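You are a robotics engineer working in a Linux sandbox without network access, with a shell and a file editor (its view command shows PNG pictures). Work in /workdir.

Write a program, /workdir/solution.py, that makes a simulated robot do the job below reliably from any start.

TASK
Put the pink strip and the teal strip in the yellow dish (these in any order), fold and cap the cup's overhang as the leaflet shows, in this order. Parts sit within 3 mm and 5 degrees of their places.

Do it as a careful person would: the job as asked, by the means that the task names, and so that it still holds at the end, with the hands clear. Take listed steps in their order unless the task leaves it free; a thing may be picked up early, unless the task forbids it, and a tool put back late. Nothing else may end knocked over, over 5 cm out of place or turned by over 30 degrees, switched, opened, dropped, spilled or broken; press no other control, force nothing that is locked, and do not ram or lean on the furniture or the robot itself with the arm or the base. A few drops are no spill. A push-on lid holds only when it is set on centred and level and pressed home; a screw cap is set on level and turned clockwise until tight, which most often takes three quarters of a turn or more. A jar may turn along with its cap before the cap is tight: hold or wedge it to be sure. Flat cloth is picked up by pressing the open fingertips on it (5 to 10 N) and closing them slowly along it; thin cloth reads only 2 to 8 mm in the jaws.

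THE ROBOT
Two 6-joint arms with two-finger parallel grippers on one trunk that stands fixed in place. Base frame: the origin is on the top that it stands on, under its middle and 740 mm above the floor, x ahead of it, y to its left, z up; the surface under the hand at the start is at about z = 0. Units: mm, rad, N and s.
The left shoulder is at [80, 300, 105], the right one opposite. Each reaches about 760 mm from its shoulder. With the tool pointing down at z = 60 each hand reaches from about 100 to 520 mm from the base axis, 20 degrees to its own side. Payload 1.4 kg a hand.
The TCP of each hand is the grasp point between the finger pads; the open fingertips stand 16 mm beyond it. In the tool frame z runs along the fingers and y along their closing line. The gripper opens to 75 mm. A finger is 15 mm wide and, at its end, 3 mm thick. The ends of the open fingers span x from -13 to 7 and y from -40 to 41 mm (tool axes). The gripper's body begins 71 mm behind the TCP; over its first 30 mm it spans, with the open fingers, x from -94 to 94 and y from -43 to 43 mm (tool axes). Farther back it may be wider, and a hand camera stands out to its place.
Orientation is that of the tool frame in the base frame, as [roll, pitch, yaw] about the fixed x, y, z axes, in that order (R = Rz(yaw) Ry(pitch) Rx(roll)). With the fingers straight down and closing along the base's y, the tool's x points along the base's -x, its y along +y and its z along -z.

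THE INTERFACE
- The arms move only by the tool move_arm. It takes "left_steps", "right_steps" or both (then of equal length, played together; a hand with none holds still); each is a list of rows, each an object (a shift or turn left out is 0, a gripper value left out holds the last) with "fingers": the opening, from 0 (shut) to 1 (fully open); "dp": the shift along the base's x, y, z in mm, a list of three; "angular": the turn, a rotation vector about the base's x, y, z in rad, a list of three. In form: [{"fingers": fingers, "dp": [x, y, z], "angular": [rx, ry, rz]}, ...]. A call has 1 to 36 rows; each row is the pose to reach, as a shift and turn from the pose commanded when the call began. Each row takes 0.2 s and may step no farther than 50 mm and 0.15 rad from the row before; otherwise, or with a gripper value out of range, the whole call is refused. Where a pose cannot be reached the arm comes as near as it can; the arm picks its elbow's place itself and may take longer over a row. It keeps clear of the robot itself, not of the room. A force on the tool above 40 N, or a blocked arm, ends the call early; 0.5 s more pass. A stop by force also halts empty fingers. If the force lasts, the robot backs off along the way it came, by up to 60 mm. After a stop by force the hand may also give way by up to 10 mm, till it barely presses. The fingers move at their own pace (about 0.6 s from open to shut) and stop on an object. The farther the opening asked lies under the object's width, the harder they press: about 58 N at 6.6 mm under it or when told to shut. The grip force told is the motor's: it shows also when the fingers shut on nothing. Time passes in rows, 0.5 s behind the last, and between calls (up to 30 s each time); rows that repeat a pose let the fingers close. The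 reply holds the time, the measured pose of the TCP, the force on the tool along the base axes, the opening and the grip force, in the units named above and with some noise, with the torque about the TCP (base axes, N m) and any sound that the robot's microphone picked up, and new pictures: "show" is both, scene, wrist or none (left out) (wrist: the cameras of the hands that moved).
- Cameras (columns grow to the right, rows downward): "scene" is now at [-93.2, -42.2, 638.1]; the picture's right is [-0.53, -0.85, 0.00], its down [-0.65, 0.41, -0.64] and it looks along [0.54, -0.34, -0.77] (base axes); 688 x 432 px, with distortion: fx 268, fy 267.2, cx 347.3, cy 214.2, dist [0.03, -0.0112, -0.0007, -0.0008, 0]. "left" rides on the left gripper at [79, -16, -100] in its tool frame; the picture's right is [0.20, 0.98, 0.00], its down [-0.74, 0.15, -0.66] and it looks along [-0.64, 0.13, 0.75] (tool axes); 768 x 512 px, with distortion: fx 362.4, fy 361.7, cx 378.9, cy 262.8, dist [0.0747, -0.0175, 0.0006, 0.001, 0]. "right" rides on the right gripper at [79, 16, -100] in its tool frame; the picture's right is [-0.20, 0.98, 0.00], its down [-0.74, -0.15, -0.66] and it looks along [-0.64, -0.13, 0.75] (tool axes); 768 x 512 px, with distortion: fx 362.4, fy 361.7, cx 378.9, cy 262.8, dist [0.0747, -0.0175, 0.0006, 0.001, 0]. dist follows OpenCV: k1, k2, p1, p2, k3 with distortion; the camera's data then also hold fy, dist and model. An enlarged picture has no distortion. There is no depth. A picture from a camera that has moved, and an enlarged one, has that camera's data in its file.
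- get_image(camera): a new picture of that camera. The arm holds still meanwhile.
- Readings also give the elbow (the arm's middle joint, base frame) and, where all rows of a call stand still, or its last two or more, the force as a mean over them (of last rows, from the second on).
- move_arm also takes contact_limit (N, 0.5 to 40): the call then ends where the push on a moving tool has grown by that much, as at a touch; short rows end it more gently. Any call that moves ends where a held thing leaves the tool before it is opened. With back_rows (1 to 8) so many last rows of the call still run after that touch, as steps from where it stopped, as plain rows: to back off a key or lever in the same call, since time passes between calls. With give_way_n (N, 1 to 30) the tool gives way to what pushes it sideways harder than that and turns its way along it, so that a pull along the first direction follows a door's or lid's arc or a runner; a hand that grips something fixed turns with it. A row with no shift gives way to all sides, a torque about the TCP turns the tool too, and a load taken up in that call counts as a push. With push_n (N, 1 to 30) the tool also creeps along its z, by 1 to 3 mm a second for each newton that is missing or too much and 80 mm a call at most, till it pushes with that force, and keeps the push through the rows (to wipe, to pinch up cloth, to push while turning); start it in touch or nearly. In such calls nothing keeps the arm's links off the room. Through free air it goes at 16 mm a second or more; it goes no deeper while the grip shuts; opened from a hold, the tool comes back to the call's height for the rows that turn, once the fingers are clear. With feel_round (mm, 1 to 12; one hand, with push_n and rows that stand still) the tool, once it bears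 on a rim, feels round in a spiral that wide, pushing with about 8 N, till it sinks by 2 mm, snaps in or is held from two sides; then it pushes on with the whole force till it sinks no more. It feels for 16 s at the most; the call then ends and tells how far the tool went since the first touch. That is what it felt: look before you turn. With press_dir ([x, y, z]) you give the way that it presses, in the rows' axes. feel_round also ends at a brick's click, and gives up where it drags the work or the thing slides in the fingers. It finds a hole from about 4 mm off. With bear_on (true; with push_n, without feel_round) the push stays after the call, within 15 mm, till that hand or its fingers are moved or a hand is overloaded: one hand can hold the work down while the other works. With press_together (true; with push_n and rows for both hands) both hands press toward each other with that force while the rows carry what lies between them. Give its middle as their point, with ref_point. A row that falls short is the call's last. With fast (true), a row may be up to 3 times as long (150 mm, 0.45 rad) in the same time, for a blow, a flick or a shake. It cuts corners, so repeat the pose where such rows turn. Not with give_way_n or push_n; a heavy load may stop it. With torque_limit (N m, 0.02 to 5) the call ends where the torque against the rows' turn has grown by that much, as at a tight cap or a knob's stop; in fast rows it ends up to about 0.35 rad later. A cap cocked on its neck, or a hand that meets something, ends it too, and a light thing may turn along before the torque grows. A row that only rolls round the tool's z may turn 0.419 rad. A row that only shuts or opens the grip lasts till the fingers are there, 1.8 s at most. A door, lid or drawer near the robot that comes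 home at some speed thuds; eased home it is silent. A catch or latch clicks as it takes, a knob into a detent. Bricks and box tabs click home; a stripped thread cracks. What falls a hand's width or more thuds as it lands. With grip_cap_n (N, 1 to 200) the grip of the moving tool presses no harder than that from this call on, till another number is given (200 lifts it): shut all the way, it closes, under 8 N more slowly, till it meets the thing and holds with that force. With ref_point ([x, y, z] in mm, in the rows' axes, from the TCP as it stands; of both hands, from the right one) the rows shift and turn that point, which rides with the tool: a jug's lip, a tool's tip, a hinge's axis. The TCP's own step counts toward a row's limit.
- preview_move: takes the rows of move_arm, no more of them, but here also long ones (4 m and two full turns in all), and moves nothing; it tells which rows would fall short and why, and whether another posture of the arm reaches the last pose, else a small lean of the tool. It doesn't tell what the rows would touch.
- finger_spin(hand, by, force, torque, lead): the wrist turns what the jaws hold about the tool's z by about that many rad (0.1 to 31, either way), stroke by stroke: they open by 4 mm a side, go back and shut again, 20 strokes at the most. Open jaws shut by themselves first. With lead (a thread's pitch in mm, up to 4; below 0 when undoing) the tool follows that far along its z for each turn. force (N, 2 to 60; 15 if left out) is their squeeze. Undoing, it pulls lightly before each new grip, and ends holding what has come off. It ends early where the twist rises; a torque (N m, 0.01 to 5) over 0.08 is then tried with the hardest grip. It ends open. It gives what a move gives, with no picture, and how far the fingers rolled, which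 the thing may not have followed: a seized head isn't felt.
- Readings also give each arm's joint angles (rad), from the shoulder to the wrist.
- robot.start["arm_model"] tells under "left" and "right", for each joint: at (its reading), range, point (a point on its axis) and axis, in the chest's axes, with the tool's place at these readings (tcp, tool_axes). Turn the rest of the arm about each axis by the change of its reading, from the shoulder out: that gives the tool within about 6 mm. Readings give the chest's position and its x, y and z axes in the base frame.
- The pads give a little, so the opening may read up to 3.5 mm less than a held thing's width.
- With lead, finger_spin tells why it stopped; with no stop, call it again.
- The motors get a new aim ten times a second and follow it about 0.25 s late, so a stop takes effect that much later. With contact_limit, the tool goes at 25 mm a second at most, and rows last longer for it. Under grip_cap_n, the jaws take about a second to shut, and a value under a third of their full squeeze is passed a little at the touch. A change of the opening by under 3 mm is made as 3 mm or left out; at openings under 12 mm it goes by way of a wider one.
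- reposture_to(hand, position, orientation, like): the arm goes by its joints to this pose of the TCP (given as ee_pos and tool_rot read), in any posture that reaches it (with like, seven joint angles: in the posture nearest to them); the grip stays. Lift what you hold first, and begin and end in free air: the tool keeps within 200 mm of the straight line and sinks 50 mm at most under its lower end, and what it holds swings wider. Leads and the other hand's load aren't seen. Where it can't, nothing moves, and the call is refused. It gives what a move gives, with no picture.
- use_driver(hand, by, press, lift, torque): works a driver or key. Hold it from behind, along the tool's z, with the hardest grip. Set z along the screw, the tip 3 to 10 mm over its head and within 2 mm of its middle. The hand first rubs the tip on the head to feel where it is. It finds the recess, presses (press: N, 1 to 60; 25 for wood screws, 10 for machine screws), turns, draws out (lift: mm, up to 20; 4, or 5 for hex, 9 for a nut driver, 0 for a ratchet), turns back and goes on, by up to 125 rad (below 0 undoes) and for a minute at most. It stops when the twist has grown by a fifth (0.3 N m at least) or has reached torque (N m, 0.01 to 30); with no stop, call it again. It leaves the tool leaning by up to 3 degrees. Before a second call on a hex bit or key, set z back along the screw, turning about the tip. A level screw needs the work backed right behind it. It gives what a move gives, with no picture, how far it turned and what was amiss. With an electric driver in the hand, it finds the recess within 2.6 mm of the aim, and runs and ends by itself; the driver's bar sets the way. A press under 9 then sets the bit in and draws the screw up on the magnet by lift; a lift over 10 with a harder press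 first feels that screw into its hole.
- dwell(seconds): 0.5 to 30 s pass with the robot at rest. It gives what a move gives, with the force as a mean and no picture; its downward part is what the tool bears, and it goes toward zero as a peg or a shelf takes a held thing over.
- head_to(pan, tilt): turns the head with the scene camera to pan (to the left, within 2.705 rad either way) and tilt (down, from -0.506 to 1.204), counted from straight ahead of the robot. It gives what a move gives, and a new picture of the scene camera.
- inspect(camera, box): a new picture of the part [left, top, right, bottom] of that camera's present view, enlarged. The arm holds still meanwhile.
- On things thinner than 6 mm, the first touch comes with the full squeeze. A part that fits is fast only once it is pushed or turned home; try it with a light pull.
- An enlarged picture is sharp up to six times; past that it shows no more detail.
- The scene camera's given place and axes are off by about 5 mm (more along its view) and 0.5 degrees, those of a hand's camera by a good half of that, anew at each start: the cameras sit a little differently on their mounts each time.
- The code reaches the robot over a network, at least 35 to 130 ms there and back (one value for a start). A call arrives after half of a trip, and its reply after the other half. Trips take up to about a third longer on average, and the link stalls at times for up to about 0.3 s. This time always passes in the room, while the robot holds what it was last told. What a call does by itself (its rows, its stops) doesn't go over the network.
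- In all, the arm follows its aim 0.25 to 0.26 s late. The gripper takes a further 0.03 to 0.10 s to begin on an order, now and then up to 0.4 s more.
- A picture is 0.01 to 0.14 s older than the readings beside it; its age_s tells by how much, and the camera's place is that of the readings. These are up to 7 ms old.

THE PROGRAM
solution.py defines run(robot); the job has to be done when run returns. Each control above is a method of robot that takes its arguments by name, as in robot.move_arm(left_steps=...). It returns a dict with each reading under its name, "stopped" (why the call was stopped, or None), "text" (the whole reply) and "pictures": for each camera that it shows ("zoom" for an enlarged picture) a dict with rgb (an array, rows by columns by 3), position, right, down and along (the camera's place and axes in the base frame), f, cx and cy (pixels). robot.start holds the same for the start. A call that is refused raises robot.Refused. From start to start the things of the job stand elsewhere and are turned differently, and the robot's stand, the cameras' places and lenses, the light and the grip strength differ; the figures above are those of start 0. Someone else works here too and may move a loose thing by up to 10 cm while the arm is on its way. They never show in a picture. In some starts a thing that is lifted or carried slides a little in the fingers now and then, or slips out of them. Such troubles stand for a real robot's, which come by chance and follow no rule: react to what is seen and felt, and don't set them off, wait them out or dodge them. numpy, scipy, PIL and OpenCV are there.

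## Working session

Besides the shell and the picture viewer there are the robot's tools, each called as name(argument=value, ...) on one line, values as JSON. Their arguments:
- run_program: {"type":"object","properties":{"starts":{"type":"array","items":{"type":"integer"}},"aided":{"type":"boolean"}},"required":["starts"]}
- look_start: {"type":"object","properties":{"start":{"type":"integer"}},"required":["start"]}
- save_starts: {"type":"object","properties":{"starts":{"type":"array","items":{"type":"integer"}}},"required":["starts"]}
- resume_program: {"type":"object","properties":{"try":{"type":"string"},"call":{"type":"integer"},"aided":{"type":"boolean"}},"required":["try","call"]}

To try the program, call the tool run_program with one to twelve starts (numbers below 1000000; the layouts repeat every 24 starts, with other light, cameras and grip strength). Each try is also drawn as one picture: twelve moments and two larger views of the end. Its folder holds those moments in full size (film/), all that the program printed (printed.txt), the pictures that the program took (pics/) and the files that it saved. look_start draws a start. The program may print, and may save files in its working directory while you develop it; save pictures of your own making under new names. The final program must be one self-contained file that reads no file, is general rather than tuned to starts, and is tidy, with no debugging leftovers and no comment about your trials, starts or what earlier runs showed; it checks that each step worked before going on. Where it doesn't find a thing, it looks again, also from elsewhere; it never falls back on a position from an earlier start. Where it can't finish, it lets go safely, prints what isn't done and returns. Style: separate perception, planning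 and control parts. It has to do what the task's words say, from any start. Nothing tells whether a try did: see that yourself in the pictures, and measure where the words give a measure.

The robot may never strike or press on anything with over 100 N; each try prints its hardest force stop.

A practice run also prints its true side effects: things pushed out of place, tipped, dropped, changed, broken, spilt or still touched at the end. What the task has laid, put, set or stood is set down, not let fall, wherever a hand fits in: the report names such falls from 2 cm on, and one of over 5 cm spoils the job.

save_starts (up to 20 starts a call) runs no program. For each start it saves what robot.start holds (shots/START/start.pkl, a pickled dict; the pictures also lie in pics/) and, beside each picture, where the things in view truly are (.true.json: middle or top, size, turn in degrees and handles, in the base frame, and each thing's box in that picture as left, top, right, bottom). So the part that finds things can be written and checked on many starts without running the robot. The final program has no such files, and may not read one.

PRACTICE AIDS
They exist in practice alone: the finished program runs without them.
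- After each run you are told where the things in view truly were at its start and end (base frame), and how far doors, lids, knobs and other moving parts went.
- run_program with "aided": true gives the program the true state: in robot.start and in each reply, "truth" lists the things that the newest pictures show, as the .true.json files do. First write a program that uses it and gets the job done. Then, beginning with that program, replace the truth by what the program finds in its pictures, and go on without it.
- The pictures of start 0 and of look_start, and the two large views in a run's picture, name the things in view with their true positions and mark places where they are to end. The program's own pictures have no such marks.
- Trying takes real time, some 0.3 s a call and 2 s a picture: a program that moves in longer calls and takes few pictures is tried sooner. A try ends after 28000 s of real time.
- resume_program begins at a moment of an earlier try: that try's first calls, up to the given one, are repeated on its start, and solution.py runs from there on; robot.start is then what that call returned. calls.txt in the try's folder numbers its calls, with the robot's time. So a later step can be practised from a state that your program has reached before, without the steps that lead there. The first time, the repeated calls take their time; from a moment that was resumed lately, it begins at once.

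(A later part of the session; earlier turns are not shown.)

```bash
cd /workdir; cat src/a_geom.py src/b_kin.py src/c_shapes.py
```

```text
"""Lay two strips in the dish, set the cup on its peg, fold its tabs and press its cap on.

The right arm does the job, guided by its hand camera. Units: mm, rad, N.
Parts: geometry, models, perception, planning, control, the job.
"""
import itertools

import cv2
import numpy as np
from scipy.ndimage import map_coordinates
from scipy.spatial.transform import Rotation

# ================================================================ geometry

UP = np.array([0.0, 0.0, 1.0])
DEG = np.pi / 180


def unit(v):
    v = np.asarray(v, float)
    return v / np.linalg.norm(v, axis=-1, keepdims=True)


def rot(vector):
    return Rotation.from_rotvec(vector).as_matrix()


def rotvec(matrix):
    return Rotation.from_matrix(matrix).as_rotvec()


def axis_turn(axis, angle):
    c, s = np.cos(angle), np.sin(angle)
    i, j = (axis + 1) % 3, (axis + 2) % 3
    matrix = np.eye(3)
    matrix[i, i], matrix[i, j], matrix[j, i], matrix[j, j] = c, -s, s, c
    return matrix


def turn_onto(a, b):
    """The least turn that takes direction a to direction b."""
    axis = np.cross(unit(a), unit(b))
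    size = np.linalg.norm(axis)
    return rot(axis / max(size, 1e-9) * np.arctan2(size, unit(a) @ unit(b)))


def heading(angle):
    return np.array([np.cos(angle), np.sin(angle), 0.0])


def degrees(first, last, step):
    return np.arange(first, last + step / 2, step) * DEG


class Pose:
    """A rigid frame: origin p and axes in the columns of R."""

    def __init__(self, p=(0, 0, 0), R=None):
        self.p = np.array(p, float)
        self.R = np.eye(3) if R is None else np.array(R, float)

    def __mul__(self, other):
        return Pose(self.p + self.R @ other.p, self.R @ other.R)

    def __call__(self, points):
        return np.asarray(points, float) @ self.R.T + self.p

    def inv(self):
        return Pose(-self.R.T @ self.p, self.R.T)

    def shifted(self, dp):
        return Pose(self.p + dp, self.R)

    def nudged(self, twist):
        """Shifted by twist[:3] and turned by twist[3:], both along its own axes."""
        return self * Pose(twist[:3], rot(twist[3:]))

    def towards(self, other, t):
        return Pose(self.p + t * (other.p - self.p), rot(t * rotvec(other.R @ self.R.T)) @ self.R)

    def gap(self, other):
        return np.linalg.norm(other.p - self.p), np.linalg.norm(rotvec(other.R @ self.R.T))


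def placing(local, point, R):
    """The pose with axes R that has its point local at the given point."""
    return Pose(np.asarray(point, float) - R @ local, R)


def tool_axes(azimuth, lean, roll=0.0):
    """Tool pointing down, leaned forward by lean towards azimuth, then rolled about its own z."""
    return axis_turn(2, azimuth) @ axis_turn(1, np.pi - lean) @ axis_turn(2, roll)


def ring(radius, z, count=36):
    angles = np.arange(count) * 2 * np.pi / count
    return np.c_[radius * np.cos(angles), radius * np.sin(angles), np.full(count, z)]


def corners(*spans):
    return np.array(list(itertools.product(*spans)), float)


class Solid:
    """A box, or a cylinder about z, between the corners low and high of a frame."""

    def __init__(self, pose, low, high, rounded=False):
        self.inverse = (pose * Pose(np.add(low, high) / 2)).inv()
        self.half = np.subtract(high, low) / 2
        self.rounded = rounded

    def distance(self, points):
        local = np.abs(self.inverse(points))
        over = local - self.half
        if self.rounded:
            over = np.c_[np.hypot(local[:, 0], local[:, 1]) - self.half[0], over[:, 2]]
        return np.linalg.norm(np.maximum(over, 0), axis=1) + np.minimum(over.max(axis=1), 0)


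def cylinder(pose, radius, bottom, top):
    return Solid(pose, (-radius, -radius, bottom), (radius, radius, top), rounded=True)


# ================================================================ models: the right arm

ARM_BASE = np.array([60.0, -300.0, 0.0])
SHOULDER = np.array([20.0, 0.0, 105.0])
UPPER_ARM = np.array([0.0, 0.0, 264.0])
FOREARM = np.array([-60.0, 0.0, 245.3])
WRIST = np.array([0.0, 0.0, 73.9])
HAND = np.array([44.0, 0.0, 166.4])
JOINT_LOW = np.array([-2.5, -1.5, 0.30, -1.50, 0.12, -2.02])
JOINT_HIGH = np.array([2.5, 2.0, 2.95, 1.52, 3.02, 2.02])
FULL_OPENING = 75.0
FINGERTIP = np.array([6.5, 0.0, 16.0])  # the corner that is lowest when the tool leans forward
# Sections of a finger from its tip back: z, least x, thickness.
FINGER_SECTIONS = np.array([[16, -6, 2.3], [-9, -30, 7], [-52, -74, 26], [-71, -94, 26]])
CAMERA_AT = np.array([78.2, 16.5, -100.0])


def link_frames(q):
    """Frames of upper arm, forearm, wrist and tool at the joint angles q."""
    swing = axis_turn(2, q[0])
    upper = Pose(ARM_BASE + swing @ SHOULDER, swing @ axis_turn(1, q[1]))
    fore = Pose(upper(UPPER_ARM), swing @ axis_turn(1, q[1] + q[2]))
    wrist = Pose(fore(FOREARM), swing @ axis_turn(1, q[1] + q[2] + q[3]))
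    axes = wrist.R @ axis_turn(0, q[4] - np.pi / 2) @ axis_turn(2, q[5])
    return upper, fore, wrist, Pose(wrist(WRIST) + axes @ HAND, axes)


def tool_at(q):
    return link_frames(q)[3]


def joint_axes(q):
    """A point on each joint's axis, and that axis."""
    upper, fore, wrist, tool = link_frames(q)
    centre = wrist(WRIST)
    return (np.array([ARM_BASE, upper.p, fore.p, wrist.p, centre, centre]),
            np.array([UP, upper.R[:, 1], fore.R[:, 1], wrist.R[:, 1], wrist.R[:, 0], tool.R[:, 2]]))


def joints_for(tool):
    """Joint angles (elbow up, limits aside) that give this tool pose; None if it is too far."""
    centre = tool.p - tool.R @ HAND - ARM_BASE
    q0 = np.arctan2(centre[1], centre[0])
    swing = axis_turn(2, q0)
    axes = swing.T @ tool.R
    pitch = np.arctan2(axes[0, 2], axes[2, 2]) % (2 * np.pi)
    q4 = np.pi / 2 - np.arcsin(np.clip(axes[1, 2], -1, 1))
    rest = (axis_turn(1, pitch) @ axis_turn(0, q4 - np.pi / 2)).T @ axes
    span = swing.T @ centre - SHOULDER - axis_turn(1, pitch) @ WRIST
    a, b = UPPER_ARM[2], np.linalg.norm(FOREARM)
    cosine = (span @ span - a * a - b * b) / (2 * a * b)
    if abs(cosine) > 1:
        return None
    bend = np.arccos(cosine)
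    q1 = np.arctan2(span[0], span[2]) - np.arctan2(b * np.sin(bend), a + b * cosine)
    q2 = bend - np.arctan2(FOREARM[0], FOREARM[2])
    return np.array([q0, q1, q2, pitch - q1 - q2, q4, np.arctan2(rest[1, 0], rest[0, 0])])


def bearing(point):
    """The azimuth of a point as seen from the arm's base."""
    return np.arctan2(point[1] - ARM_BASE[1], point[0] - ARM_BASE[0])


def hand_pieces(opening):
    """Convex pieces of the fingers and of the gripper's body, in the tool frame."""
    pieces = [corners((-94, 8), (-46, 46), (-101, -62))]
    for side in (-1, 1):
        sections = [np.array([[6.5, 0, z], [6.5, thick, z], [x, 0, z], [x, 2.3, z], [max(x, -44), thick, z]])
                    for z, x, thick in FINGER_SECTIONS]
        pieces += [(np.vstack(pair) + [0, opening / 2, 0]) * [1, side, 1] for pair in zip(sections, sections[1:])]
    return pieces


def beads(start, end, radius, count):
    """Spheres (x, y, z, radius) along a line."""
    return np.c_[np.linspace(start, end, count), np.full(count, radius)]


def finger_spheres(opening):
    spheres = []
    for z in (15, 9, 1, -9, -22, -37, -52, -64):
        x, thick = (np.interp(-z, -FINGER_SECTIONS[:, 0], FINGER_SECTIONS[:, k]) for k in (1, 2))
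        for y in (-opening / 2, opening / 2):
            outer = y + np.copysign(thick - 1, y)
            spheres += [beads((5.5, y, z), (x + 1, y, z), 1, 2 + int(-x / 18)),
                        beads((5.5, outer, z), (max(x + 1, -44), outer, z), 1, 2 + int(-x / 30))]
    return np.vstack(spheres)


PALM_SPHERES = np.vstack([
    np.c_[corners((-86, -58, -30, -2), (-35, -12, 12, 35), (-72, -90)), np.full(32, 9)],
    beads((-44, 0, -120), (-44, 0, -166), 35, 3),
    beads((5, 3, -118), (60, 13, -104), 7, 4),
    beads(CAMERA_AT, CAMERA_AT, 16, 1)])
WRIST_SPHERES = np.vstack([beads((0, -10, 0), (0, 10, 0), 38, 2), beads((0, 0, 74), (-60, 0, 74), 36, 3)])
FOREARM_SPHERES = np.vstack([beads((0, -10, 0), (0, 10, 0), 45, 2), beads((-55, 0, 50), (-60, 0, 215), 32, 6)])
UPPER_ARM_SPHERES = beads((0, 0, 0), (0, 0, 230), 42, 7)


# ================================================================ models: the things

CUP_RADIUS, CUP_HALF = 27.0, 82.5  # the cup's z runs from its mouth to its foot
TAB_RADIUS, TAB_LENGTH = 25.0, 10.0
TAB_ANGLES = (22.5 + 45 * np.arange(8)) * DEG
PEG_TOP, FOOT_HEIGHT = 181.0, 195.5  # the cup's foot stands this high once it is on the peg
CAP_RADIUS, CAP_HEIGHT = 30.0, 12.0
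DISH_HALF, DISH_FLOOR, DISH_RIM = np.array([100.0, 70.0]), 4.0, 30.0
BOARD_TOP = 8.0
CUP_ON_REST = Pose((-5, 0, 50), [[0, 0, 1], [0, -1, 0], [1, 0, 0]])
STRIPS = ("pink", "teal")
STRIP_WIDTH, TAIL_LENGTH, TAIL_LEAN = 6.0, 21.0, 19 * DEG
# Where a strip's helix begins (at its tail) and ends on the cup: z and angle.
STRIP_RUNS = {"pink": ((-58.0, 0.12), (64.0, 0.72)), "teal": ((62.0, -0.73), (-58.0, -0.15))}


class Strip:
    """A strip's shape. Its frame stands at the tail's root: z along the tail, y through its face."""

    def __init__(self, begin, end):
        z, angle = np.linspace(begin, end, 7).T
        outward = np.c_[np.cos(angle), np.sin(angle), 0 * z]
        spine = outward * (CUP_RADIUS + 0.4) + np.outer(z, UP)
        along = unit(np.gradient(spine, axis=0, edge_order=2))
        across = unit(np.cross(along, outward))
        tail = np.cos(TAIL_LEAN) * outward[0] - np.sin(TAIL_LEAN) * along[0]
        self.on_cup = Pose(spine[0], np.array([across[0], np.cross(tail, across[0]), tail]).T)
        spine = np.vstack([spine[0] + tail * TAIL_LENGTH, spine])
        across = np.vstack([across[0], across]) * STRIP_WIDTH / 2
        own = self.on_cup.inv()
        self.spine = own(spine)
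        edges = np.stack([own(spine - across), own(spine + across)], axis=1)
        self.pieces = [np.vstack(pair) for pair in zip(edges, edges[1:])]


def rounded_rectangle(half, radius, z):
    arc = ring(radius, z, 24)[:7]
    quarter = arc + [half[0] - radius, half[1] - radius, 0]
    return np.vstack([quarter * [a, b, 1] for a in (1, -1) for b in (1, -1)])


def vee_half(x, side):
    return np.vstack([corners((x - 6, x + 6), (0, 30 * side), (8, 12)), corners((x - 6, x + 6), (21 * side, 30 * side), (33,))])


STRIP_SHAPES = {name: Strip(*run) for name, run in STRIP_RUNS.items()}
# Convex pieces whose joint outline is each thing's outline in a picture.
PIECES = {
    "rest": [corners((-110, 110), (-50, 50), (0, 8)), corners((-97, -87), (-22, 22), (8, 45))]
            + [vee_half(x, side) for x in (-50, 50) for side in (-1, 1)],
    "cup": [np.vstack([ring(CUP_RADIUS, -CUP_HALF, 48), ring(CUP_RADIUS, CUP_HALF, 48)])],
    "peg": [np.vstack([ring(19, 56), ring(22.1, 60), ring(22.1, 172), ring(16.4, PEG_TOP)])],
    "dish": [np.vstack([rounded_rectangle(DISH_HALF - 6, 12, 0), rounded_rectangle(DISH_HALF, 12, DISH_RIM)])],
    "cap": [np.vstack([ring(CAP_RADIUS, 0, 48), ring(CAP_RADIUS, 10.5, 48), ring(28.5, CAP_HEIGHT, 48)])],
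    **{name: shape.pieces for name, shape in STRIP_SHAPES.items()}}
# Spheres that cover a thing while it is carried.
LOAD_SPHERES = {
    "cup": beads((0, 0, -68), (0, 0, 76), 30, 7),
    "cap": np.c_[ring(25, 6, 12), np.full(12, 7)],
    **{name: np.c_[shape.spine, np.full(len(shape.spine), 3)] for name, shape in STRIP_SHAPES.items()}}


def solids_of(name, pose):
    """What the arm has to keep clear of, for a thing at this pose."""
    if name == "rest":
        return [Solid(pose, (-110, -50, 0), (110, 50, 8)), Solid(pose, (-97, -22, 0), (-87, 22, 45)),
                Solid(pose, (-56, -30, 0), (-44, 30, 33)), Solid(pose, (44, -30, 0), (56, 30, 33))]
    if name == "cup":
        return [cylinder(pose, CUP_RADIUS, -CUP_HALF, CUP_HALF + TAB_LENGTH)]
    if name == "peg":
        return [cylinder(pose, 82, 0, 18), cylinder(pose, 22, 0, PEG_TOP)]
    if name == "dish":
        x, y = DISH_HALF
        return [Solid(pose, low + (0,), high + (DISH_RIM,)) for low, high in (
            ((-x, -y), (8 - x, y)), ((x - 8, -y), (x, y)), ((-x, -y), (x, 8 - y)), ((-x, y - 8), (x, y)))]
    if name == "cap":
        return [cylinder(pose, CAP_RADIUS, 0, CAP_HEIGHT)]
    spine = STRIP_SHAPES[name].spine
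    return [Solid(pose, (-3, -1, 0), (3, 1, TAIL_LENGTH)),
            cylinder(pose * Pose(spine[1], turn_onto(UP, spine[-1] - spine[1])), 3, 0, 122)]
```

```bash
cd /workdir; cat src/d_vision.py src/e_belief.py
```

```text
# ================================================================ perception: pictures

# Hue from, hue to (degrees), least and most saturation, least brightness.
COLOURS = {"peg": (240, 292, 0.30, 1.0, 0.08), "dish": (46, 68, 0.40, 1.0, 0.20), "rest": (18, 44, 0.32, 0.75, 0.13),
           "cap": (28, 50, 0.76, 1.0, 0.10), "pink": (312, 348, 0.42, 1.0, 0.18), "teal": (158, 192, 0.55, 1.0, 0.10)}


class Picture:
    """A picture of the hand's camera, undistorted and white balanced."""

    def __init__(self, shot, white):
        self.K = np.array([[shot["f"], 0, shot["cx"]], [0, shot["fy"], shot["cy"]], [0, 0, 1]])
        dist = np.array(shot["dist"], float)
        self.rgb = cv2.undistort(shot["rgb"], self.K, dist).astype(np.float32) / white.astype(np.float32)
        covered = cv2.undistort(np.full(self.rgb.shape[:2], 255, np.uint8), self.K, dist) == 255
        self.frame = cv2.erode(covered.astype(np.uint8), np.ones((9, 9)), borderValue=0) > 0
        self.hsv = cv2.cvtColor(cv2.GaussianBlur(self.rgb, (0, 0), 0.8) / 255, cv2.COLOR_RGB2HSV)
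        self.masks = {}

    def mask(self, name):
        """The pixels that have this thing's colour."""
        if name not in self.masks:
            hue, saturation, value = self.hsv.transpose(2, 0, 1)
            h0, h1, s0, s1, v0 = COLOURS[name]
            self.masks[name] = (hue > h0) & (hue < h1) & (saturation > s0) & (saturation <= s1) & (value > v0)
        return self.masks[name]

    def pixels(self, points):
        """Where points of the camera's frame show."""
        return points[..., :2] / np.maximum(points[..., 2:], 10) * self.K[[0, 1], [0, 1]] + self.K[:2, 2]

    def rays(self, pixels):
        flat = (np.asarray(pixels, float) - self.K[:2, 2]) / self.K[[0, 1], [0, 1]]
        return np.concatenate([flat, np.ones_like(flat[..., :1])], axis=-1)

    def silhouette(self, pieces, margin=0, scale=1.0):
        """The pixels covered by convex pieces that are given in the camera's frame."""
        image = np.zeros([round(n * scale) for n in self.frame.shape], np.uint8)
        for piece in pieces:
            if piece[:, 2].max() > 10:
                hull = cv2.convexHull((self.pixels(piece) * scale * 8).astype(np.int32))
                cv2.fillConvexPoly(image, hull, 1, shift=3)
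                if margin:
                    cv2.polylines(image, [hull], True, 1, 2 * margin + 1, shift=3)
        return image > 0

    def holds(self, region, pixels):
        """Whether each of the pixels lies in a region of the picture."""
        index = np.round(pixels).astype(int)
        inside = ((index >= 0) & (index < region.shape[::-1])).all(axis=-1)
        index = np.where(inside[..., None], index, 0)
        return inside & region[index[..., 1], index[..., 0]]

    def colours_at(self, pixels):
        where = [pixels[..., 1], pixels[..., 0]]
        return np.stack([map_coordinates(self.rgb[..., k], where, order=1, mode="nearest") for k in range(3)], axis=-1)

    def outline(self, mask, region):
        """Points on a mask's border within a region, set on the colour edge to a part of a pixel."""
        contours = cv2.findContours(mask.astype(np.uint8), cv2.RETR_LIST, cv2.CHAIN_APPROX_NONE)[0]
        points = np.vstack([np.zeros((0, 2), int)] + [c[::3, 0] for c in contours if len(c) > 30])
        points = points[self.holds(region, points)]
        soft = cv2.GaussianBlur(mask.astype(np.float32), (0, 0), 1.5)
        slope = np.stack([cv2.Sobel(soft, -1, 1, 0), cv2.Sobel(soft, -1, 0, 1)], axis=-1)[points[:, 1], points[:, 0]]
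        outward = -slope / (np.linalg.norm(slope, axis=1, keepdims=True) + 1e-6)
        steps = np.arange(-2.5, 3.51, 0.25)
        colours = self.colours_at(points[:, None] + steps[:, None] * outward[:, None])
        colours -= colours[:, :2].mean(axis=1, keepdims=True)
        change = colours[:, -2:].mean(axis=1, keepdims=True)
        outside = (colours * change).sum(axis=2) / ((change ** 2).sum(axis=2) + 1e-6)
        return points + (steps[-1] + 0.125 - np.clip(outside, 0, 1).sum(axis=1) * 0.25)[:, None] * outward


def nearest_on_outline(picture, pieces, points):
    """For each image point: its signed distance from the joint outline of convex pieces (given in the
    camera's frame), and the outward normal and the point in space of the outline there."""
    rows = np.arange(len(points))
    distance, normal, source = np.full(len(points), np.inf), np.zeros((len(points), 2)), np.zeros((len(points), 3))
    for piece in pieces:
        pixels = picture.pixels(piece)
        order = cv2.convexHull(pixels.astype(np.float32), returnPoints=False)[:, 0]
        following = np.roll(order, -1)
        edge = pixels[following] - pixels[order]
        length = np.linalg.norm(edge, axis=1) + 1e-9
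        normals = np.c_[edge[:, 1], -edge[:, 0]] / length[:, None]
        offset = points[:, None] - pixels[order]
        t = np.clip((offset * edge).sum(axis=2) / length ** 2, 0, 1)
        away = offset - t[..., None] * edge
        k = (away ** 2).sum(axis=2).argmin(axis=1)
        away, t = away[rows, k], t[rows, k]
        size = np.linalg.norm(away, axis=1) + 1e-9
        sign = np.where(((offset * normals).sum(axis=2) <= 0).all(axis=1), -1.0, 1.0)
        a, b = piece[order[k]], piece[following[k]]
        t = t * a[:, 2] / (t * a[:, 2] + (1 - t) * b[:, 2])
        better = sign * size < distance
        distance[better] = (sign * size)[better]
        normal[better] = (away * (sign / size)[:, None])[better]
        source[better] = (a + t[:, None] * (b - a))[better]
    return distance, normal, source


# ================================================================ perception: what is where

ARM_SPREAD = np.array([1.5, 1.5, 1.5, 2.5, 2.5, 3.0]) * DEG
SAG = np.zeros(6)
SAG_SPREAD = np.array([0, 0.5, 0.5, 0.5, 0, 0]) * DEG
ARM_PLAY = np.array([0.1, 0.1, 0.1, 0.25, 0.25, 0.4]) * DEG
MOUNT_SPREAD = np.r_[3, 3, 3, np.full(3, 0.35 * DEG)]


def spread(shift, turn):
    """Standard deviations along and about a frame's axes, from mm and degrees."""
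    return np.r_[np.broadcast_to(shift, 3), np.broadcast_to(turn, 3) * DEG]


def levers(q):
    """How much of the arm's weight hangs on each joint, roughly from 0 to 1."""
    upper, fore, wrist, tool = link_frames(q)
    out = [(point - upper.p) @ heading(q[0]) for point in (fore.p, wrist.p, tool((-44, 0, -110)))]
    return np.array([0, (out[1] + out[2]) / 1000, (out[1] + out[2] - 2 * out[0]) / 600, (out[2] - out[1]) / 130, 0, 0])


class World:
    """A Kalman filter over the arm's joint errors and the poses of its camera and of the things.

    Each frame hangs on a parent (None for the table, or "tool"); its error is a twist along its own axes.
    """

    SLOTS = ("offsets", "sag", "camera", "rest", "cup", "pink", "teal", "peg", "dish", "cap")

    def __init__(self, mount):
        self.offsets, self.sag = np.zeros(6), SAG
        self.frames = {}
        self.cov = np.diag(np.r_[ARM_SPREAD, SAG_SPREAD, np.zeros(6 * len(self.SLOTS) - 12)] ** 2)
        self.motors, self.reading, self.opening = None, None, FULL_OPENING
        self.place("camera", "tool", mount, MOUNT_SPREAD)

    def copy(self):
        other = object.__new__(World)
        other.__dict__.update(self.__dict__, frames=dict(self.frames), cov=self.cov.copy())
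        return other

    def slot(self, name):
        first = 6 * self.SLOTS.index(name)
        return slice(first, first + 6)

    def things(self):
        return [name for name in self.frames if name != "camera"]

    def chain(self, name):
        """A frame and all that it hangs on."""
        return [] if name is None else ["tool"] if name == "tool" else [name] + self.chain(self.frames[name][0])

    def held(self):
        return [name for name in self.things() if "tool" in self.chain(name)]

    def place(self, name, parent, pose, deviations):
        self.frames[name] = parent, pose
        self.cov[self.slot(name)] = self.cov[:, self.slot(name)] = 0
        self.loosen(name, deviations)

    def rehang(self, name, parent, deviations):
        self.place(name, parent, self.pose(parent).inv() * self.pose(name), deviations)

    def loosen(self, name, deviations):
        self.cov[self.slot(name), self.slot(name)] += np.diag(np.square(deviations))

    def forget(self, name):
        for other in [other for other in self.things() if name in self.chain(other)]:
            del self.frames[other]

    def follow(self, motors, reading, opening):
        """Take in new readings. The joints' errors change as they move."""
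        if self.motors is not None:
            self.loosen("offsets", ARM_PLAY * np.sqrt(np.linalg.norm(motors - self.motors)))
        self.motors, self.reading, self.opening = motors, reading, opening

    def error(self, q):
        return self.offsets + self.sag * levers(q)

    def joints(self):
        return self.motors + self.error(self.motors)

    def pose(self, name):
        if name is None:
            return Pose()
        if name == "tool":
            return tool_at(self.joints()) * tool_at(self.motors).inv() * self.reading
        parent, pose = self.frames[name]
        return self.pose(parent) * pose

    def seen_from_camera(self, name):
        """The pieces of a thing, or of the hand, in the camera's frame."""
        pose = self.pose("camera").inv() * self.pose(name)
        return [pose(piece) for piece in (hand_pieces(self.opening) if name == "tool" else PIECES[name])]

    def corrected(self, change):
        other = self.copy()
        other.offsets, other.sag = self.offsets + change[:6], self.sag + change[6:12]
        other.frames = {name: (parent, pose.nudged(change[self.slot(name)])) for name, (parent, pose) in self.frames.items()}
        return other

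    def slopes(self, name, points, directions):
        """How far points of a thing move along directions, as the camera sees it, with each error."""
        slopes = np.zeros((len(points), len(self.cov)))
        for sign, frames in ((1, self.chain(name)), (-1, self.chain("camera"))):
            for frame in frames:
                if frame == "tool":
                    moves = np.array([(directions * np.cross(axis, points - point)).sum(axis=1)
                                      for point, axis in zip(*joint_axes(self.joints()))]).T
                    slopes[:, :12] += sign * np.c_[moves, moves * levers(self.motors)]
                else:
                    pose = self.pose(frame)
                    slopes[:, self.slot(frame)] += sign * np.c_[directions @ pose.R, np.cross(points - pose.p, directions) @ pose.R]
        return slopes

    def misfit(self, picture, name, points):
        """How far outline points lie outside a thing's outline (pixels), and how each error changes that."""
        distance, normal, source = nearest_on_outline(picture, self.seen_from_camera(name), points)
        depth = np.maximum(source[:, 2:], 10)
        sideways = normal * picture.K[[0, 1], [0, 1]] / depth
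        directions = np.c_[sideways, -(sideways * source[:, :2] / depth).sum(axis=1)]
        camera = self.pose("camera")
        return distance, -self.slopes(name, camera(source), directions @ camera.R.T)

    def doubt(self, slopes):
        """The standard deviation of quantities with these slopes."""
        return np.sqrt(np.maximum(((slopes @ self.cov) * slopes).sum(axis=1), 0))

    def fitted(self, picture, outlines):
        """The belief after taking in outline points of things, stray points aside."""
        gates, points = {}, {}
        for name, found in outlines.items():
            if len(found):
                distance, slopes = self.misfit(picture, name, found)
                gate = np.clip(2.5 * self.doubt(slopes) + 3, 4, 60)
                near = np.abs(distance) < gate
                if near.sum() >= 8:
                    gates[name], points[name] = gate[near], found[near]
        world, change, size = self, np.zeros(len(self.cov)), len(self.cov)
        for progress in (0, 0, 0.2, 0.4, 0.6, 0.8, 1, 1, 1):
            stiffness, pull = np.zeros((size, size)), np.zeros(size)
            for name in points:
                distance, slopes = world.misfit(picture, name, points[name])
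                gate = gates[name] ** (1 - progress) * 2.5 ** progress
                weight = np.maximum(1 - (distance / gate) ** 2, 0) ** 2
                weight *= min(1, 25 / max(weight.sum(), 1)) / (0.6 + 0.06 * gate) ** 2  # neighbours err alike
                stiffness += (slopes.T * weight) @ slopes
                pull += (slopes.T * weight) @ (slopes @ change - distance)
            cov = np.linalg.solve(np.eye(size) + self.cov @ stiffness, self.cov)
            change = cov @ pull
            world = self.corrected(change)
        world.cov = (cov + cov.T) / 2
        return world
```

```bash
cd /workdir; cat src/g_plan.py src/h_control.py dev/hooks.py dev/fake.py exp/e9.py build.sh
```

```text
# ================================================================ planning: reach, clearance, routes

SIGHT = unit([-0.33, -0.05, 0.94])  # in the tool frame, from the camera past the fingertips
UNSEEN_HEIGHT = 215.0


class Space:
    """Where the arm can go, for one belief about the world and one opening of the fingers."""

    def __init__(self, world, opening):
        self.world = world
        self.fingers = finger_spheres(opening)
        held, tool = world.held(), world.pose("tool").inv()
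        for name in held:
            spheres = LOAD_SPHERES[name]
            self.fingers = np.vstack([self.fingers, np.c_[(tool * world.pose(name))(spheres[:, :3]), spheres[:, 3]]])
        poses = {name: world.pose(name) for name in world.things() if name not in held}
        self.solids = [(name, solid) for name, pose in poses.items() for solid in solids_of(name, pose)]
        self.solids += [("table", Solid(Pose(), (-2000, -2000, -500), (2000, 2000, 0))),
                        ("trunk", cylinder(Pose(), 90, 0, 800))]
        if "dish" in poses:
            self.solids.append(("board", cylinder(Pose(poses["dish"].p * [1, 1, 0]), 205, 0, BOARD_TOP)))
        # What lies to the left of the job's things has not been looked at, so the arm stays out of it.
        left = max([pose.p[1] + 70 for pose in poses.values()] + [-100])
        self.solids.append(("left", Solid(Pose((0, left, 0), axis_turn(0, -0.3)), (-2000, 0, -500), (2000, 900, 2000))))

    def add_unseen(self):
        """Keep above everything that may stand on the table."""
        self.solids.append(("unseen", Solid(Pose(), (140, -2000, 0), (2000, 2000, UNSEEN_HEIGHT))))
        return self

    def joints(self, tool):
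        """The joint angles for this tool pose, or None where the motors cannot take them."""
        q = joints_for(tool)
        if q is not None:
            motors = q - self.world.error(q)
            if np.all(motors >= JOINT_LOW) and np.all(motors <= JOINT_HIGH):
                return q
        return None

    def clearance(self, q, touching=()):
        """The least gap round the arm. The fingers and their load may meet the things named in touching."""
        upper, fore, wrist, tool = link_frames(q)
        groups = ((fore, FOREARM_SPHERES), (wrist, WRIST_SPHERES), (tool, PALM_SPHERES), (tool, self.fingers))
        points = np.vstack([frame(spheres[:, :3]) for frame, spheres in groups])
        radii = np.concatenate([spheres[:, 3] for _, spheres in groups])
        hand, fingers = len(FOREARM_SPHERES) + len(WRIST_SPHERES), len(points) - len(self.fingers)
        own = (cylinder(Pose(ARM_BASE), 55, 0, 145), cylinder(upper, 42, 0, UPPER_ARM[2]))
        gaps = [(solid.distance(points[hand:]) - radii[hand:]).min() for solid in own]
        for name, solid in self.solids:
            last = fingers if name in touching else None
            gaps.append((solid.distance(points[:last]) - radii[:last]).min())
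        return min(gaps)

    def room(self, poses, touching=()):
        """The least clearance over some tool poses; far below zero if one is out of reach."""
        joints = [self.joints(pose) for pose in poses]
        if any(q is None for q in joints):
            return -np.inf
        return min(self.clearance(q, touching) for q in joints)

    def route(self, goal, margin=22.0):
        """Joint angles that lead from here to the goal with clearance; None if no way is found."""
        start = self.world.joints()
        ends = [(tool_at(q).p, self.clearance(q) - 1) for q in (start, goal)]

        def free(a, b):
            shift, turn = tool_at(a).gap(tool_at(b))
            count = 2 + int(shift / 15 + turn / 0.1)
            for t in (np.arange(1, count + 1) * 0.618) % 1:
                q = a + t * (b - a)
                needed = min([margin] + [gap + 0.25 * np.linalg.norm(tool_at(q).p - p) for p, gap in ends])
                if self.clearance(q) < needed:
                    return False
            return True

        random = np.random.default_rng(0)
        routes = [[start, goal]]
        for scale in np.linspace(0.1, 0.7, 600):
            shares = np.sort(random.random(random.integers(1, 3)))
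            detour = scale * (random.normal(size=6) * [0.5, 0.5, 0.5, 0.8, 0.5, 0.5] + [0, -0.6, 0, 0, 0, 0])
            vias = [start + share * (goal - start) + detour for share in shares]
            if all(self.joints(tool_at(q)) is not None for q in vias):
                routes.append([start, *vias, goal])
        weights = np.array([2, 2, 1.5, 1, 1, 0.5])
        routes.sort(key=lambda route: np.linalg.norm(np.diff(route, axis=0) * weights, axis=1).sum())
        return next((route for route in routes if all(free(a, b) for a, b in zip(route, route[1:]))), None)

    def viewpoints(self, target, distance):
        """Tool poses from which the camera looks down on a point, the best first."""
        here, options = self.world.joints(), []
        for turn, lean, roll in itertools.product(degrees(-60, 60, 30), degrees(-15, 60, 15), degrees(-100, 100, 25)):
            pose = placing(CAMERA_AT + distance * SIGHT, target, tool_axes(bearing(target) + turn, lean, roll))
            q = self.joints(pose)
            if q is not None:
                options.append((np.arccos(-(pose.R @ SIGHT)[2]) + 0.15 * np.linalg.norm(q - here), q, pose))
        for _, q, pose in sorted(options, key=lambda option: option[0]):
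            line = np.linspace(pose(CAMERA_AT), target, 24)[:-6]
            if self.clearance(q) > 25 and all(solid.distance(line).min() > 20 for name, solid in self.solids if name in ("peg", "cup")):
                yield pose


# ================================================================ control

class GiveUp(Exception):
    """The job cannot go on."""


def reading_of(reply):
    return Pose(reply["right_ee_pos"], Rotation.from_euler("xyz", reply["right_tool_rot"]).as_matrix())


class Arm:
    """The right arm and its camera. Poses given to it are true poses, as far as the world is known."""

    def __init__(self, robot):
        self.robot = robot
        shot = robot.start["pictures"]["right"]
        self.aim = reading_of(robot.start)  # the pose last commanded
        self.lead = Pose()  # from the reading to the command, in free air
        axes = Rotation.from_matrix(np.array([shot["right"], shot["down"], shot["along"]]).T).as_matrix()
        self.world = World(self.aim.inv() * Pose(shot["position"], axes))
        self.clicks = 0
        self.take(robot.start)

    def take(self, reply):
        self.reply = reply
        self.clicks += reply["text"].count("click")
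        motors = np.array(reply["right_joint angles"])[[0, 1, 3, 4, 5, 6]]
        self.world.follow(motors, reading_of(reply), reply["right_gripper_width"])

    @property
    def tool(self):
        return self.world.pose("tool")

    def command_for(self, q):
        pose = tool_at(q - self.world.error(q))
        return Pose(pose.p + self.lead.p, self.lead.R @ pose.R)

    def play(self, commands, opening=None, step=30.0, **options):
        """Run through commanded poses. False if the arm was stopped on the way."""
        poses = [self.aim]
        for command in commands:
            begin = poses[-1]
            shift, turn = begin.gap(command)
            count = 1 + int(max(shift / step, turn / 0.12))
            poses += [begin.towards(command, (k + 1) / count) for k in range(count)]
        for first in range(1, len(poses), 36):
            part = poses[first:first + 36]
            rows = [{"dp": (pose.p - self.aim.p).tolist(), "angular": rotvec(pose.R @ self.aim.R.T).tolist()} for pose in part]
            if opening is not None:
                rows[0]["fingers"] = opening / FULL_OPENING
            self.take(self.robot.move_arm(right_steps=rows, **options))
            if self.reply["stopped"] or "out of reach" in self.reply["text"]:
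                self.aim, self.lead = self.world.reading, Pose()
                return False
            self.aim = part[-1]
        return True

    def note_lead(self):
        reading = self.world.reading
        self.lead = Pose(self.aim.p - reading.p, self.aim.R @ reading.R.T)

    def slide(self, poses, opening=None, step=12.0, **options):
        """Go straight from pose to pose."""
        joints = [joints_for(pose) for pose in poses]
        return all(q is not None for q in joints) and self.play([self.command_for(q) for q in joints], opening, step, **options)

    def settle(self, pose, within=0.8):
        """Close in on a pose in free air, as the soft joints come to rest beside their command."""
        for _ in range(3):
            self.note_lead()
            shift, turn = self.tool.gap(pose)
            if shift < within and turn < 0.012 * within or not self.slide([pose]):
                break
        return self.tool.gap(pose)[0] < 4 * within

    def travel(self, pose, space, opening=None):
        """Go to a pose on a clear route."""
        goal = space.joints(pose)
        route = None if goal is None else space.route(goal)
        if route is None:
            return False
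        commands = []
        for a, b in zip(route, route[1:]):
            shift, turn = tool_at(a).gap(tool_at(b))
            count = 1 + int(max(shift / 22, turn / 0.09))
            shares = np.arange(1, count + 3) / (count + 2)
            eased = (shares + np.sin(shares * np.pi / 2) ** 2) / 2
            commands += [self.command_for(a + t * (b - a)) for t in eased]
        arrived = self.play(commands + commands[-1:], opening, step=45)
        if arrived:
            self.note_lead()
        return arrived

    def grip(self, opening, **options):
        """Set the fingers and tell the gap that they come to."""
        self.play([self.aim] * 4, opening, **options)
        return self.world.opening

    def shoot(self):
        return self.robot.get_image(camera="right")["pictures"]["right"]

# ---- dev hooks
import pickle
LOG = open('log.txt', 'w'); SHOTS = []; TRUTH = {}
def say(*a): print(*a, file=LOG, flush=True)
np.set_printoptions(precision=1, suppress=True, linewidth=200)
class Spy:
    def __init__(s, robot):
        s.robot = robot; s.start = robot.start; s.Refused = robot.Refused; s.n = 0; s.last = robot.start; s.keep(robot.start)
    def keep(s, r):
        if 'right_ee_pos' in r: s.last = r
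        for t in r.get('truth', []): TRUTH[t['name']] = t
        if 'right' in r.get('pictures', {}):
            SHOTS.append(dict(n=s.n, shot=r['pictures']['right'], reply={k: v for k, v in s.last.items() if k != 'pictures'}, truth=dict(TRUTH), seen=[t['name'] for t in r.get('truth', [])]))
    def __getattr__(s, name):
        f = getattr(s.robot, name)
        def call(**kw):
            r = f(**kw); s.n += 1; s.keep(r)
            extra = [l for l in r['text'].splitlines() if not l.startswith(('left_', 'right_', 'chest', 'time_s', 'head pan', 'right joints allow'))]
            if name == 'move_arm': say('   #%d t%.0f rows %d p %s w %.1f F %s %s' % (s.n, r['time_s'], len(kw['right_steps']), np.array(r['right_ee_pos']), r['right_gripper_width'], np.array(r['right_contact_force']).round(), ' | '.join(extra)[:200]))
            return r
        return call
def save_shots():
    for s in SHOTS: s['shot'] = dict(s['shot'], rgb=cv2.imencode('.jpg', s['shot']['rgb'], [1, 98, cv2.IMWRITE_JPEG_SAMPLING_FACTOR, cv2.IMWRITE_JPEG_SAMPLING_FACTOR_444])[1])
    pickle.dump(SHOTS, open('shots.pkl', 'wb'))
def from_truth(world, T):
    flat = lambda n, z: Pose([*T[n]['centre'][:2], z], axis_turn(2, T[n]['yaw'] * DEG))
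    tight = spread((.4, .4, .1), (.05, .05, .3))
    if 'wooden cup rest' in T:
        world.place('rest', None, flat('wooden cup rest', 0), tight); world.place('cup', 'rest', CUP_ON_REST, spread(.3, (.1, .1, 1)))
        for n in STRIPS: world.place(n, 'cup', STRIP_SHAPES[n].on_cup, spread(.5, 1))
    if 'purple cup peg' in T: world.place('peg', None, flat('purple cup peg', 0), tight)
    if 'yellow dish' in T: world.place('dish', None, flat('yellow dish', 8), tight)
    if 'gold foot cap' in T: world.place('cap', None, flat('gold foot cap', T['gold foot cap']['centre'][2] - 6), tight if T['gold foot cap']['tilt'] < 2 else spread(2, 10))
"""A kinematic stand-in for the robot, to check plans without running the simulator."""
import pickle, json, glob, sys, time, os
os.chdir('/tmp')
def truth_of(s):
    T = {}
    for f in glob.glob(f'/workdir/shots/{s}/pics/*.true.json'):
        t = json.load(open(f)); t = t if isinstance(t, list) else t.get('things', t)
        T.update({k['name']: k for k in t})
    return T
class Fake:
    class Refused(Exception): pass
    def __init__(s, n, G):
        s.G = G; s.start = pickle.load(open(f'/workdir/shots/{n}/start.pkl', 'rb')); s.start['truth'] = list(truth_of(n).values())
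        s.pose = G['reading_of'](s.start); s.w = 75.; s.t = 0; s.trace = []
    def move_arm(s, right_steps, **kw):
        G = s.G; np = G['np']; base = s.pose; txt = ''; prev = base
        for r in right_steps:
            s.pose = G['Pose'](base.p + r['dp'], G['rot'](r['angular']) @ base.R); s.w = r.get('fingers', s.w / 75) * 75; s.t += .2
            d, a = prev.gap(s.pose); assert d < 50 and a < .15; prev = s.pose
            q = G['joints_for'](s.pose); s.trace.append((q, s.w))
            if q is None or (q < G['JOINT_LOW'] - .04).any() or (q > G['JOINT_HIGH'] + .04).any(): txt = 'out of reach'
        return {'right_ee_pos': s.pose.p, 'right_tool_rot': G['Rotation'].from_matrix(s.pose.R).as_euler('xyz'), 'right_joint angles': np.insert(q, 2, 0), 'right_gripper_width': s.w, 'text': txt, 'stopped': None, 'time_s': s.t, 'right_contact_force': [0, 0, 0]}
    def get_image(s, camera): return dict(pictures=s.start['pictures'], text='')
if __name__ == '__main__':
    for n in sys.argv[1:]:
        G = {}; exec(open('/workdir/solution.py').read(), G); t = time.time(); G['run'](Fake(int(n), G)); print(n, 'cpu', round(time.time() - t, 1)); print(''.join(l for l in open('/tmp/log.txt') if not l.startswith('   #') or 'reach' in l))
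def run(robot):
    robot = Spy(robot); arm = Arm(robot); w = arm.world
    try:
        from_truth(w, TRUTH); say(w.things())
        start = arm.tool
        for up in (60, 120, 170):
            sp = Space(World.copy(w), 75)
            pose = next(p for p in (Pose(start.p + UP * up, tool_axes(0, l)) for l in degrees(0, 60, 5)) if sp.joints(p) is not None)
            arm.slide([pose], step=25)
        arm.shoot()
        for r, b, d in ((230, 25, 450), (450, 20, 430), (680, 10, 480)):
            sp = Space(w, 0).add_unseen(); target = ARM_BASE + heading(b * DEG) * r
            pose = next(sp.viewpoints(target, d), None); say('survey', r, pose and (pose.p, sp.joints(pose) / DEG))
            if pose and arm.travel(pose, sp, 0): arm.shoot()
        from_truth(w, TRUTH)
        for name, d, o in (('cap', 300, 75), ('cap', 200, 0), ('dish', 330, 0), ('peg', 280, 75), ('cup', 280, 0), ('teal', 200, 25), ('pink', 200, 25), ('cup', 200, 75)):
            if name not in w.frames: continue
            sp = Space(w, 75); target = w.pose(name).p + UP * 110 * (name == 'peg')
            pose = next(sp.viewpoints(target, d), None); say(name, pose and (pose.p, sp.joints(pose) / DEG))
            if pose and arm.travel(pose, sp, o): arm.shoot()
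    finally:
        save_shots()
#!/bin/bash
# usage: build.sh [exp/x.py]   (no argument: the final program)
cd /workdir
if [ -z "$1" ]; then cat src/*.py > solution.py; else cat src/*.py dev/hooks.py $1 > solution.py; fi
python3 -m py_compile solution.py
```

```bash
cd /workdir; cat dev/sheet.py; mkdir -p view; cat > dev/load.py <<'EOF'
import pickle, cv2, numpy as np, glob
def load(run):
    S = pickle.load(open(f'/workdir/runs/{run}/shots.pkl', 'rb'))
    for s in S: s['shot'] = dict(s['shot'], rgb=cv2.imdecode(s['shot']['rgb'], 1))
    return S
def sheet(name, imgs, cols=4, width=480):
    ims = [cv2.resize(i, (width, int(width * i.shape[0] / i.shape[1])), interpolation=cv2.INTER_AREA) for i in imgs]
    h = max(i.shape[0] for i in ims); ims = [np.vstack([i, np.zeros((h - i.shape[0], width, 3), np.uint8)]) for i in ims]
    while len(ims) % cols: ims.append(np.zeros_like(ims[0]))
    cv2.imwrite('/workdir/view/' + name, np.vstack([np.hstack(ims[k:k + cols]) for k in range(0, len(ims), cols)])[..., ::-1])
def G():
    g = {}; exec(''.join(open(f).read() for f in sorted(glob.glob('/workdir/src/*.py'))), g); return g
EOF
python3 - <<'EOF'
import sys; sys.path.insert(0,'dev')
from load import *
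S=load('015_start32')
for s in S: print(s['n'], s['seen'], s['shot'].get('age_s'))
print(S[-1]['truth'])
sheet('s.png',[s['shot']['rgb'] for s in S])
EOF
```

```text
import sys, glob
from PIL import Image, ImageDraw
# usage: sheet.py out cols width files...
out, cols, w = sys.argv[1], int(sys.argv[2]), int(sys.argv[3]); fs = sys.argv[4:]
ims = [Image.open(f).convert('RGB') for f in fs]
h = max(int(i.height * w / i.width) for i in ims)
W = Image.new('RGB', (w * cols, h * ((len(ims) + cols - 1) // cols)))
for k, i in enumerate(ims):
    j = i.resize((w, int(i.height * w / i.width)), Image.LANCZOS)
    ImageDraw.Draw(j).text((3, 3), fs[k].split('/')[-1][:-4], fill=(255, 255, 0))
    W.paste(j, ((k % cols) * w, (k // cols) * h))
W.save(out)
0 ['pink strip', 'dish', 'purple cup peg', 'slim cup', 'gold foot cap', 'sixth vinyl tab', 'fifth vinyl tab', 'seventh vinyl tab', 'fourth vinyl tab', 'third vinyl tab', 'leaflet', 'wooden cup rest', 'small pine board', 'yellow dish'] 0.029
4 ['pink strip', 'dish', 'purple cup peg', 'slim cup', 'gold foot cap', 'leaflet', 'wooden cup rest'] 0.026
6 ['pink strip', 'dish', 'teal strip', 'purple cup peg', 'slim cup', 'gold foot cap', 'leaflet', 'fifth vinyl tab', 'fourth vinyl tab', 'sixth vinyl tab', 'third vinyl tab', 'wooden cup rest'] 0.032
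8 ['pink strip', 'dish', 'purple cup peg', 'slim cup', 'gold foot cap', 'leaflet', 'wooden cup rest', 'small pine board', 'yellow dish'] 0.043
10 ['pink strip', 'dish', 'purple cup peg', 'slim cup', 'gold foot cap', 'leaflet', 'small pine board', 'yellow dish', 'wooden cup rest'] 0.023
12 ['pink strip', 'dish', 'purple cup peg', 'slim cup', 'gold foot cap', 'small pine board', 'yellow dish', 'leaflet'] 0.031
14 ['pink strip', 'dish', 'purple cup peg', 'slim cup', 'gold foot cap', 'leaflet', 'small pine board', 'yellow dish', 'wooden cup rest'] 0.02
16 ['pink strip', 'dish', 'teal strip', 'purple cup peg', 'slim cup', 'gold foot cap', 'leaflet', 'fifth vinyl tab', 'fourth vinyl tab', 'sixth vinyl tab', 'third vinyl tab', 'seventh vinyl tab', 'second vinyl tab', 'eighth vinyl tab', 'first vinyl tab', 'wooden cup rest'] 0.033
18 ['pink strip', 'dish', 'teal strip', 'purple cup peg', 'slim cup', 'gold foot cap', 'leaflet', 'fifth vinyl tab', 'fourth vinyl tab', 'sixth vinyl tab', 'wooden cup rest'] 0.013
20 ['pink strip', 'dish', 'teal strip', 'purple cup peg', 'slim cup', 'gold foot cap', 'fourth vinyl tab', 'fifth vinyl tab', 'third vinyl tab', 'sixth vinyl tab', 'second vinyl tab', 'seventh vinyl tab', 'first vinyl tab', 'eighth vinyl tab', 'wooden cup rest', 'leaflet'] 0.035
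22 ['pink strip', 'dish', 'teal strip', 'purple cup peg', 'slim cup', 'gold foot cap', 'wooden cup rest', 'fourth vinyl tab', 'fifth vinyl tab', 'leaflet', 'sixth vinyl tab'] 0.014
24 ['pink strip', 'dish', 'teal strip', 'purple cup peg', 'slim cup', 'gold foot cap', 'fourth vinyl tab', 'fifth vinyl tab', 'third vinyl tab', 'sixth vinyl tab', 'wooden cup rest', 'leaflet'] 0.026
{'pink strip': {'name': 'pink strip', 'centre': [291.0, -223.0, 84.0], 'size': [128.0, 11.0, 22.0], 'yaw': 8.0, 'tilt': 25, 'foot_top_z': [68.0, 100.0]}, 'dish': {'name': 'dish', 'top': [773.0, -134.0, 12.0], 'size': [194.0, 134.0], 'yaw': -2.0}, 'purple cup peg': {'name': 'purple cup peg', 'centre': [526.0, -152.0, 91.0], 'size': [120.0, 120.0, 181.0], 'yaw': -42.0, 'tilt': 0, 'foot_top_z': [0.0, 181.0]}, 'slim cup': {'name': 'slim cup', 'centre': [285.0, -211.0, 50.0], 'size': [54.0, 54.0, 165.0], 'yaw': -75.0, 'tilt': 90, 'foot_top_z': [23.0, 77.0]}, 'gold foot cap': {'name': 'gold foot cap', 'centre': [804.0, -261.0, 14.0], 'size': [60.0, 60.0, 12.0], 'yaw': -18.0, 'tilt': 0, 'foot_top_z': [8.0, 20.0]}, 'sixth vinyl tab': {'name': 'sixth vinyl tab', 'centre': [376.0, -211.0, 60.0], 'moves': 'turns', 'axis': [-0.1, 0.37, 0.92], 'pivot': [371.0, -212.0, 60.0], 'now': -4.0, 'shut_open': [90.0, 0.0]}, 'fifth vinyl tab': {'name': 'fifth vinyl tab', 'centre': [372.0, -198.0, 73.0], 'moves': 'turns', 'axis': [-0.24, 0.89, 0.38], 'pivot': [368.0, -199.0, 73.0], 'now': -4.0, 'shut_open': [90.0, 0.0]}, 'seventh vinyl tab': {'name': 'seventh vinyl tab', 'centre': [376.0, -211.0, 41.0], 'moves': 'turns', 'axis': [0.1, -0.37, 0.92], 'pivot': [371.0, -212.0, 41.0], 'now': -4.0, 'shut_open': [90.0, 0.0]}, 'fourth vinyl tab': {'name': 'fourth vinyl tab', 'centre': [367.0, -179.0, 73.0], 'moves': 'turns', 'axis':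 [-0.24, 0.89, -0.38], 'pivot': [363.0, -180.0, 73.0], 'now': -4.0, 'shut_open': [90.0, 0.0]}, 'third vinyl tab': {'name': 'third vinyl tab', 'centre': [364.0, -166.0, 60.0], 'moves': 'turns', 'axis': [-0.1, 0.37, -0.92], 'pivot': [360.0, -167.0, 60.0], 'now': -4.0, 'shut_open': [90.0, 0.0]}, 'leaflet': {'name': 'leaflet', 'centre': [437.0, 141.0, 133.0], 'size': [420.0, 193.0, 265.0], 'yaw': -3.0, 'tilt': 0, 'foot_top_z': [0.0, 265.0]}, 'wooden cup rest': {'name': 'wooden cup rest', 'centre': [290.0, -209.0, 23.0], 'size': [220.0, 100.0, 45.0], 'yaw': 15.0, 'tilt': 0, 'foot_top_z': [0.0, 45.0]}, 'small pine board': {'name': 'small pine board', 'centre': [771.0, -180.0, 4.0], 'size': [210.0, 240.0, 8.0], 'yaw': -2.0, 'tilt': 0, 'foot_top_z': [0.0, 8.0]}, 'yellow dish': {'name': 'yellow dish', 'centre': [773.0, -134.0, 23.0], 'size': [200.0, 140.0, 30.0], 'yaw': -2.0, 'tilt': 0, 'foot_top_z': [8.0, 38.0]}, 'teal strip': {'name': 'teal strip', 'centre': [290.0, -191.0, 82.0], 'size': [128.0, 11.0, 22.0], 'yaw': -159.0, 'tilt': 26, 'foot_top_z': [66.0, 97.0]}, 'second vinyl tab': {'name': 'second vinyl tab', 'centre': [364.0, -166.0, 41.0], 'moves': 'turns', 'axis': [0.1, -0.37, -0.92], 'pivot': [360.0, -167.0, 41.0], 'now': -4.0, 'shut_open': [90.0, 0.0]}, 'eighth vinyl tab': {'name': 'eighth vinyl tab', 'centre': [372.0, -198.0, 27.0], 'moves': 'turns', 'axis': [0.24, -0.89, 0.38], 'pivot': [368.0, -199.0, 27.0], 'now': -4.0, 'shut_open': [90.0, 0.0]}, 'first vinyl tab': {'name': 'first vinyl tab', 'centre': [367.0, -179.0, 27.0], 'moves': 'turns', 'axis': [0.24, -0.89, -0.38], 'pivot': [363.0, -180.0, 27.0], 'now': -4.0, 'shut_open': [90.0, 0.0]}}
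```

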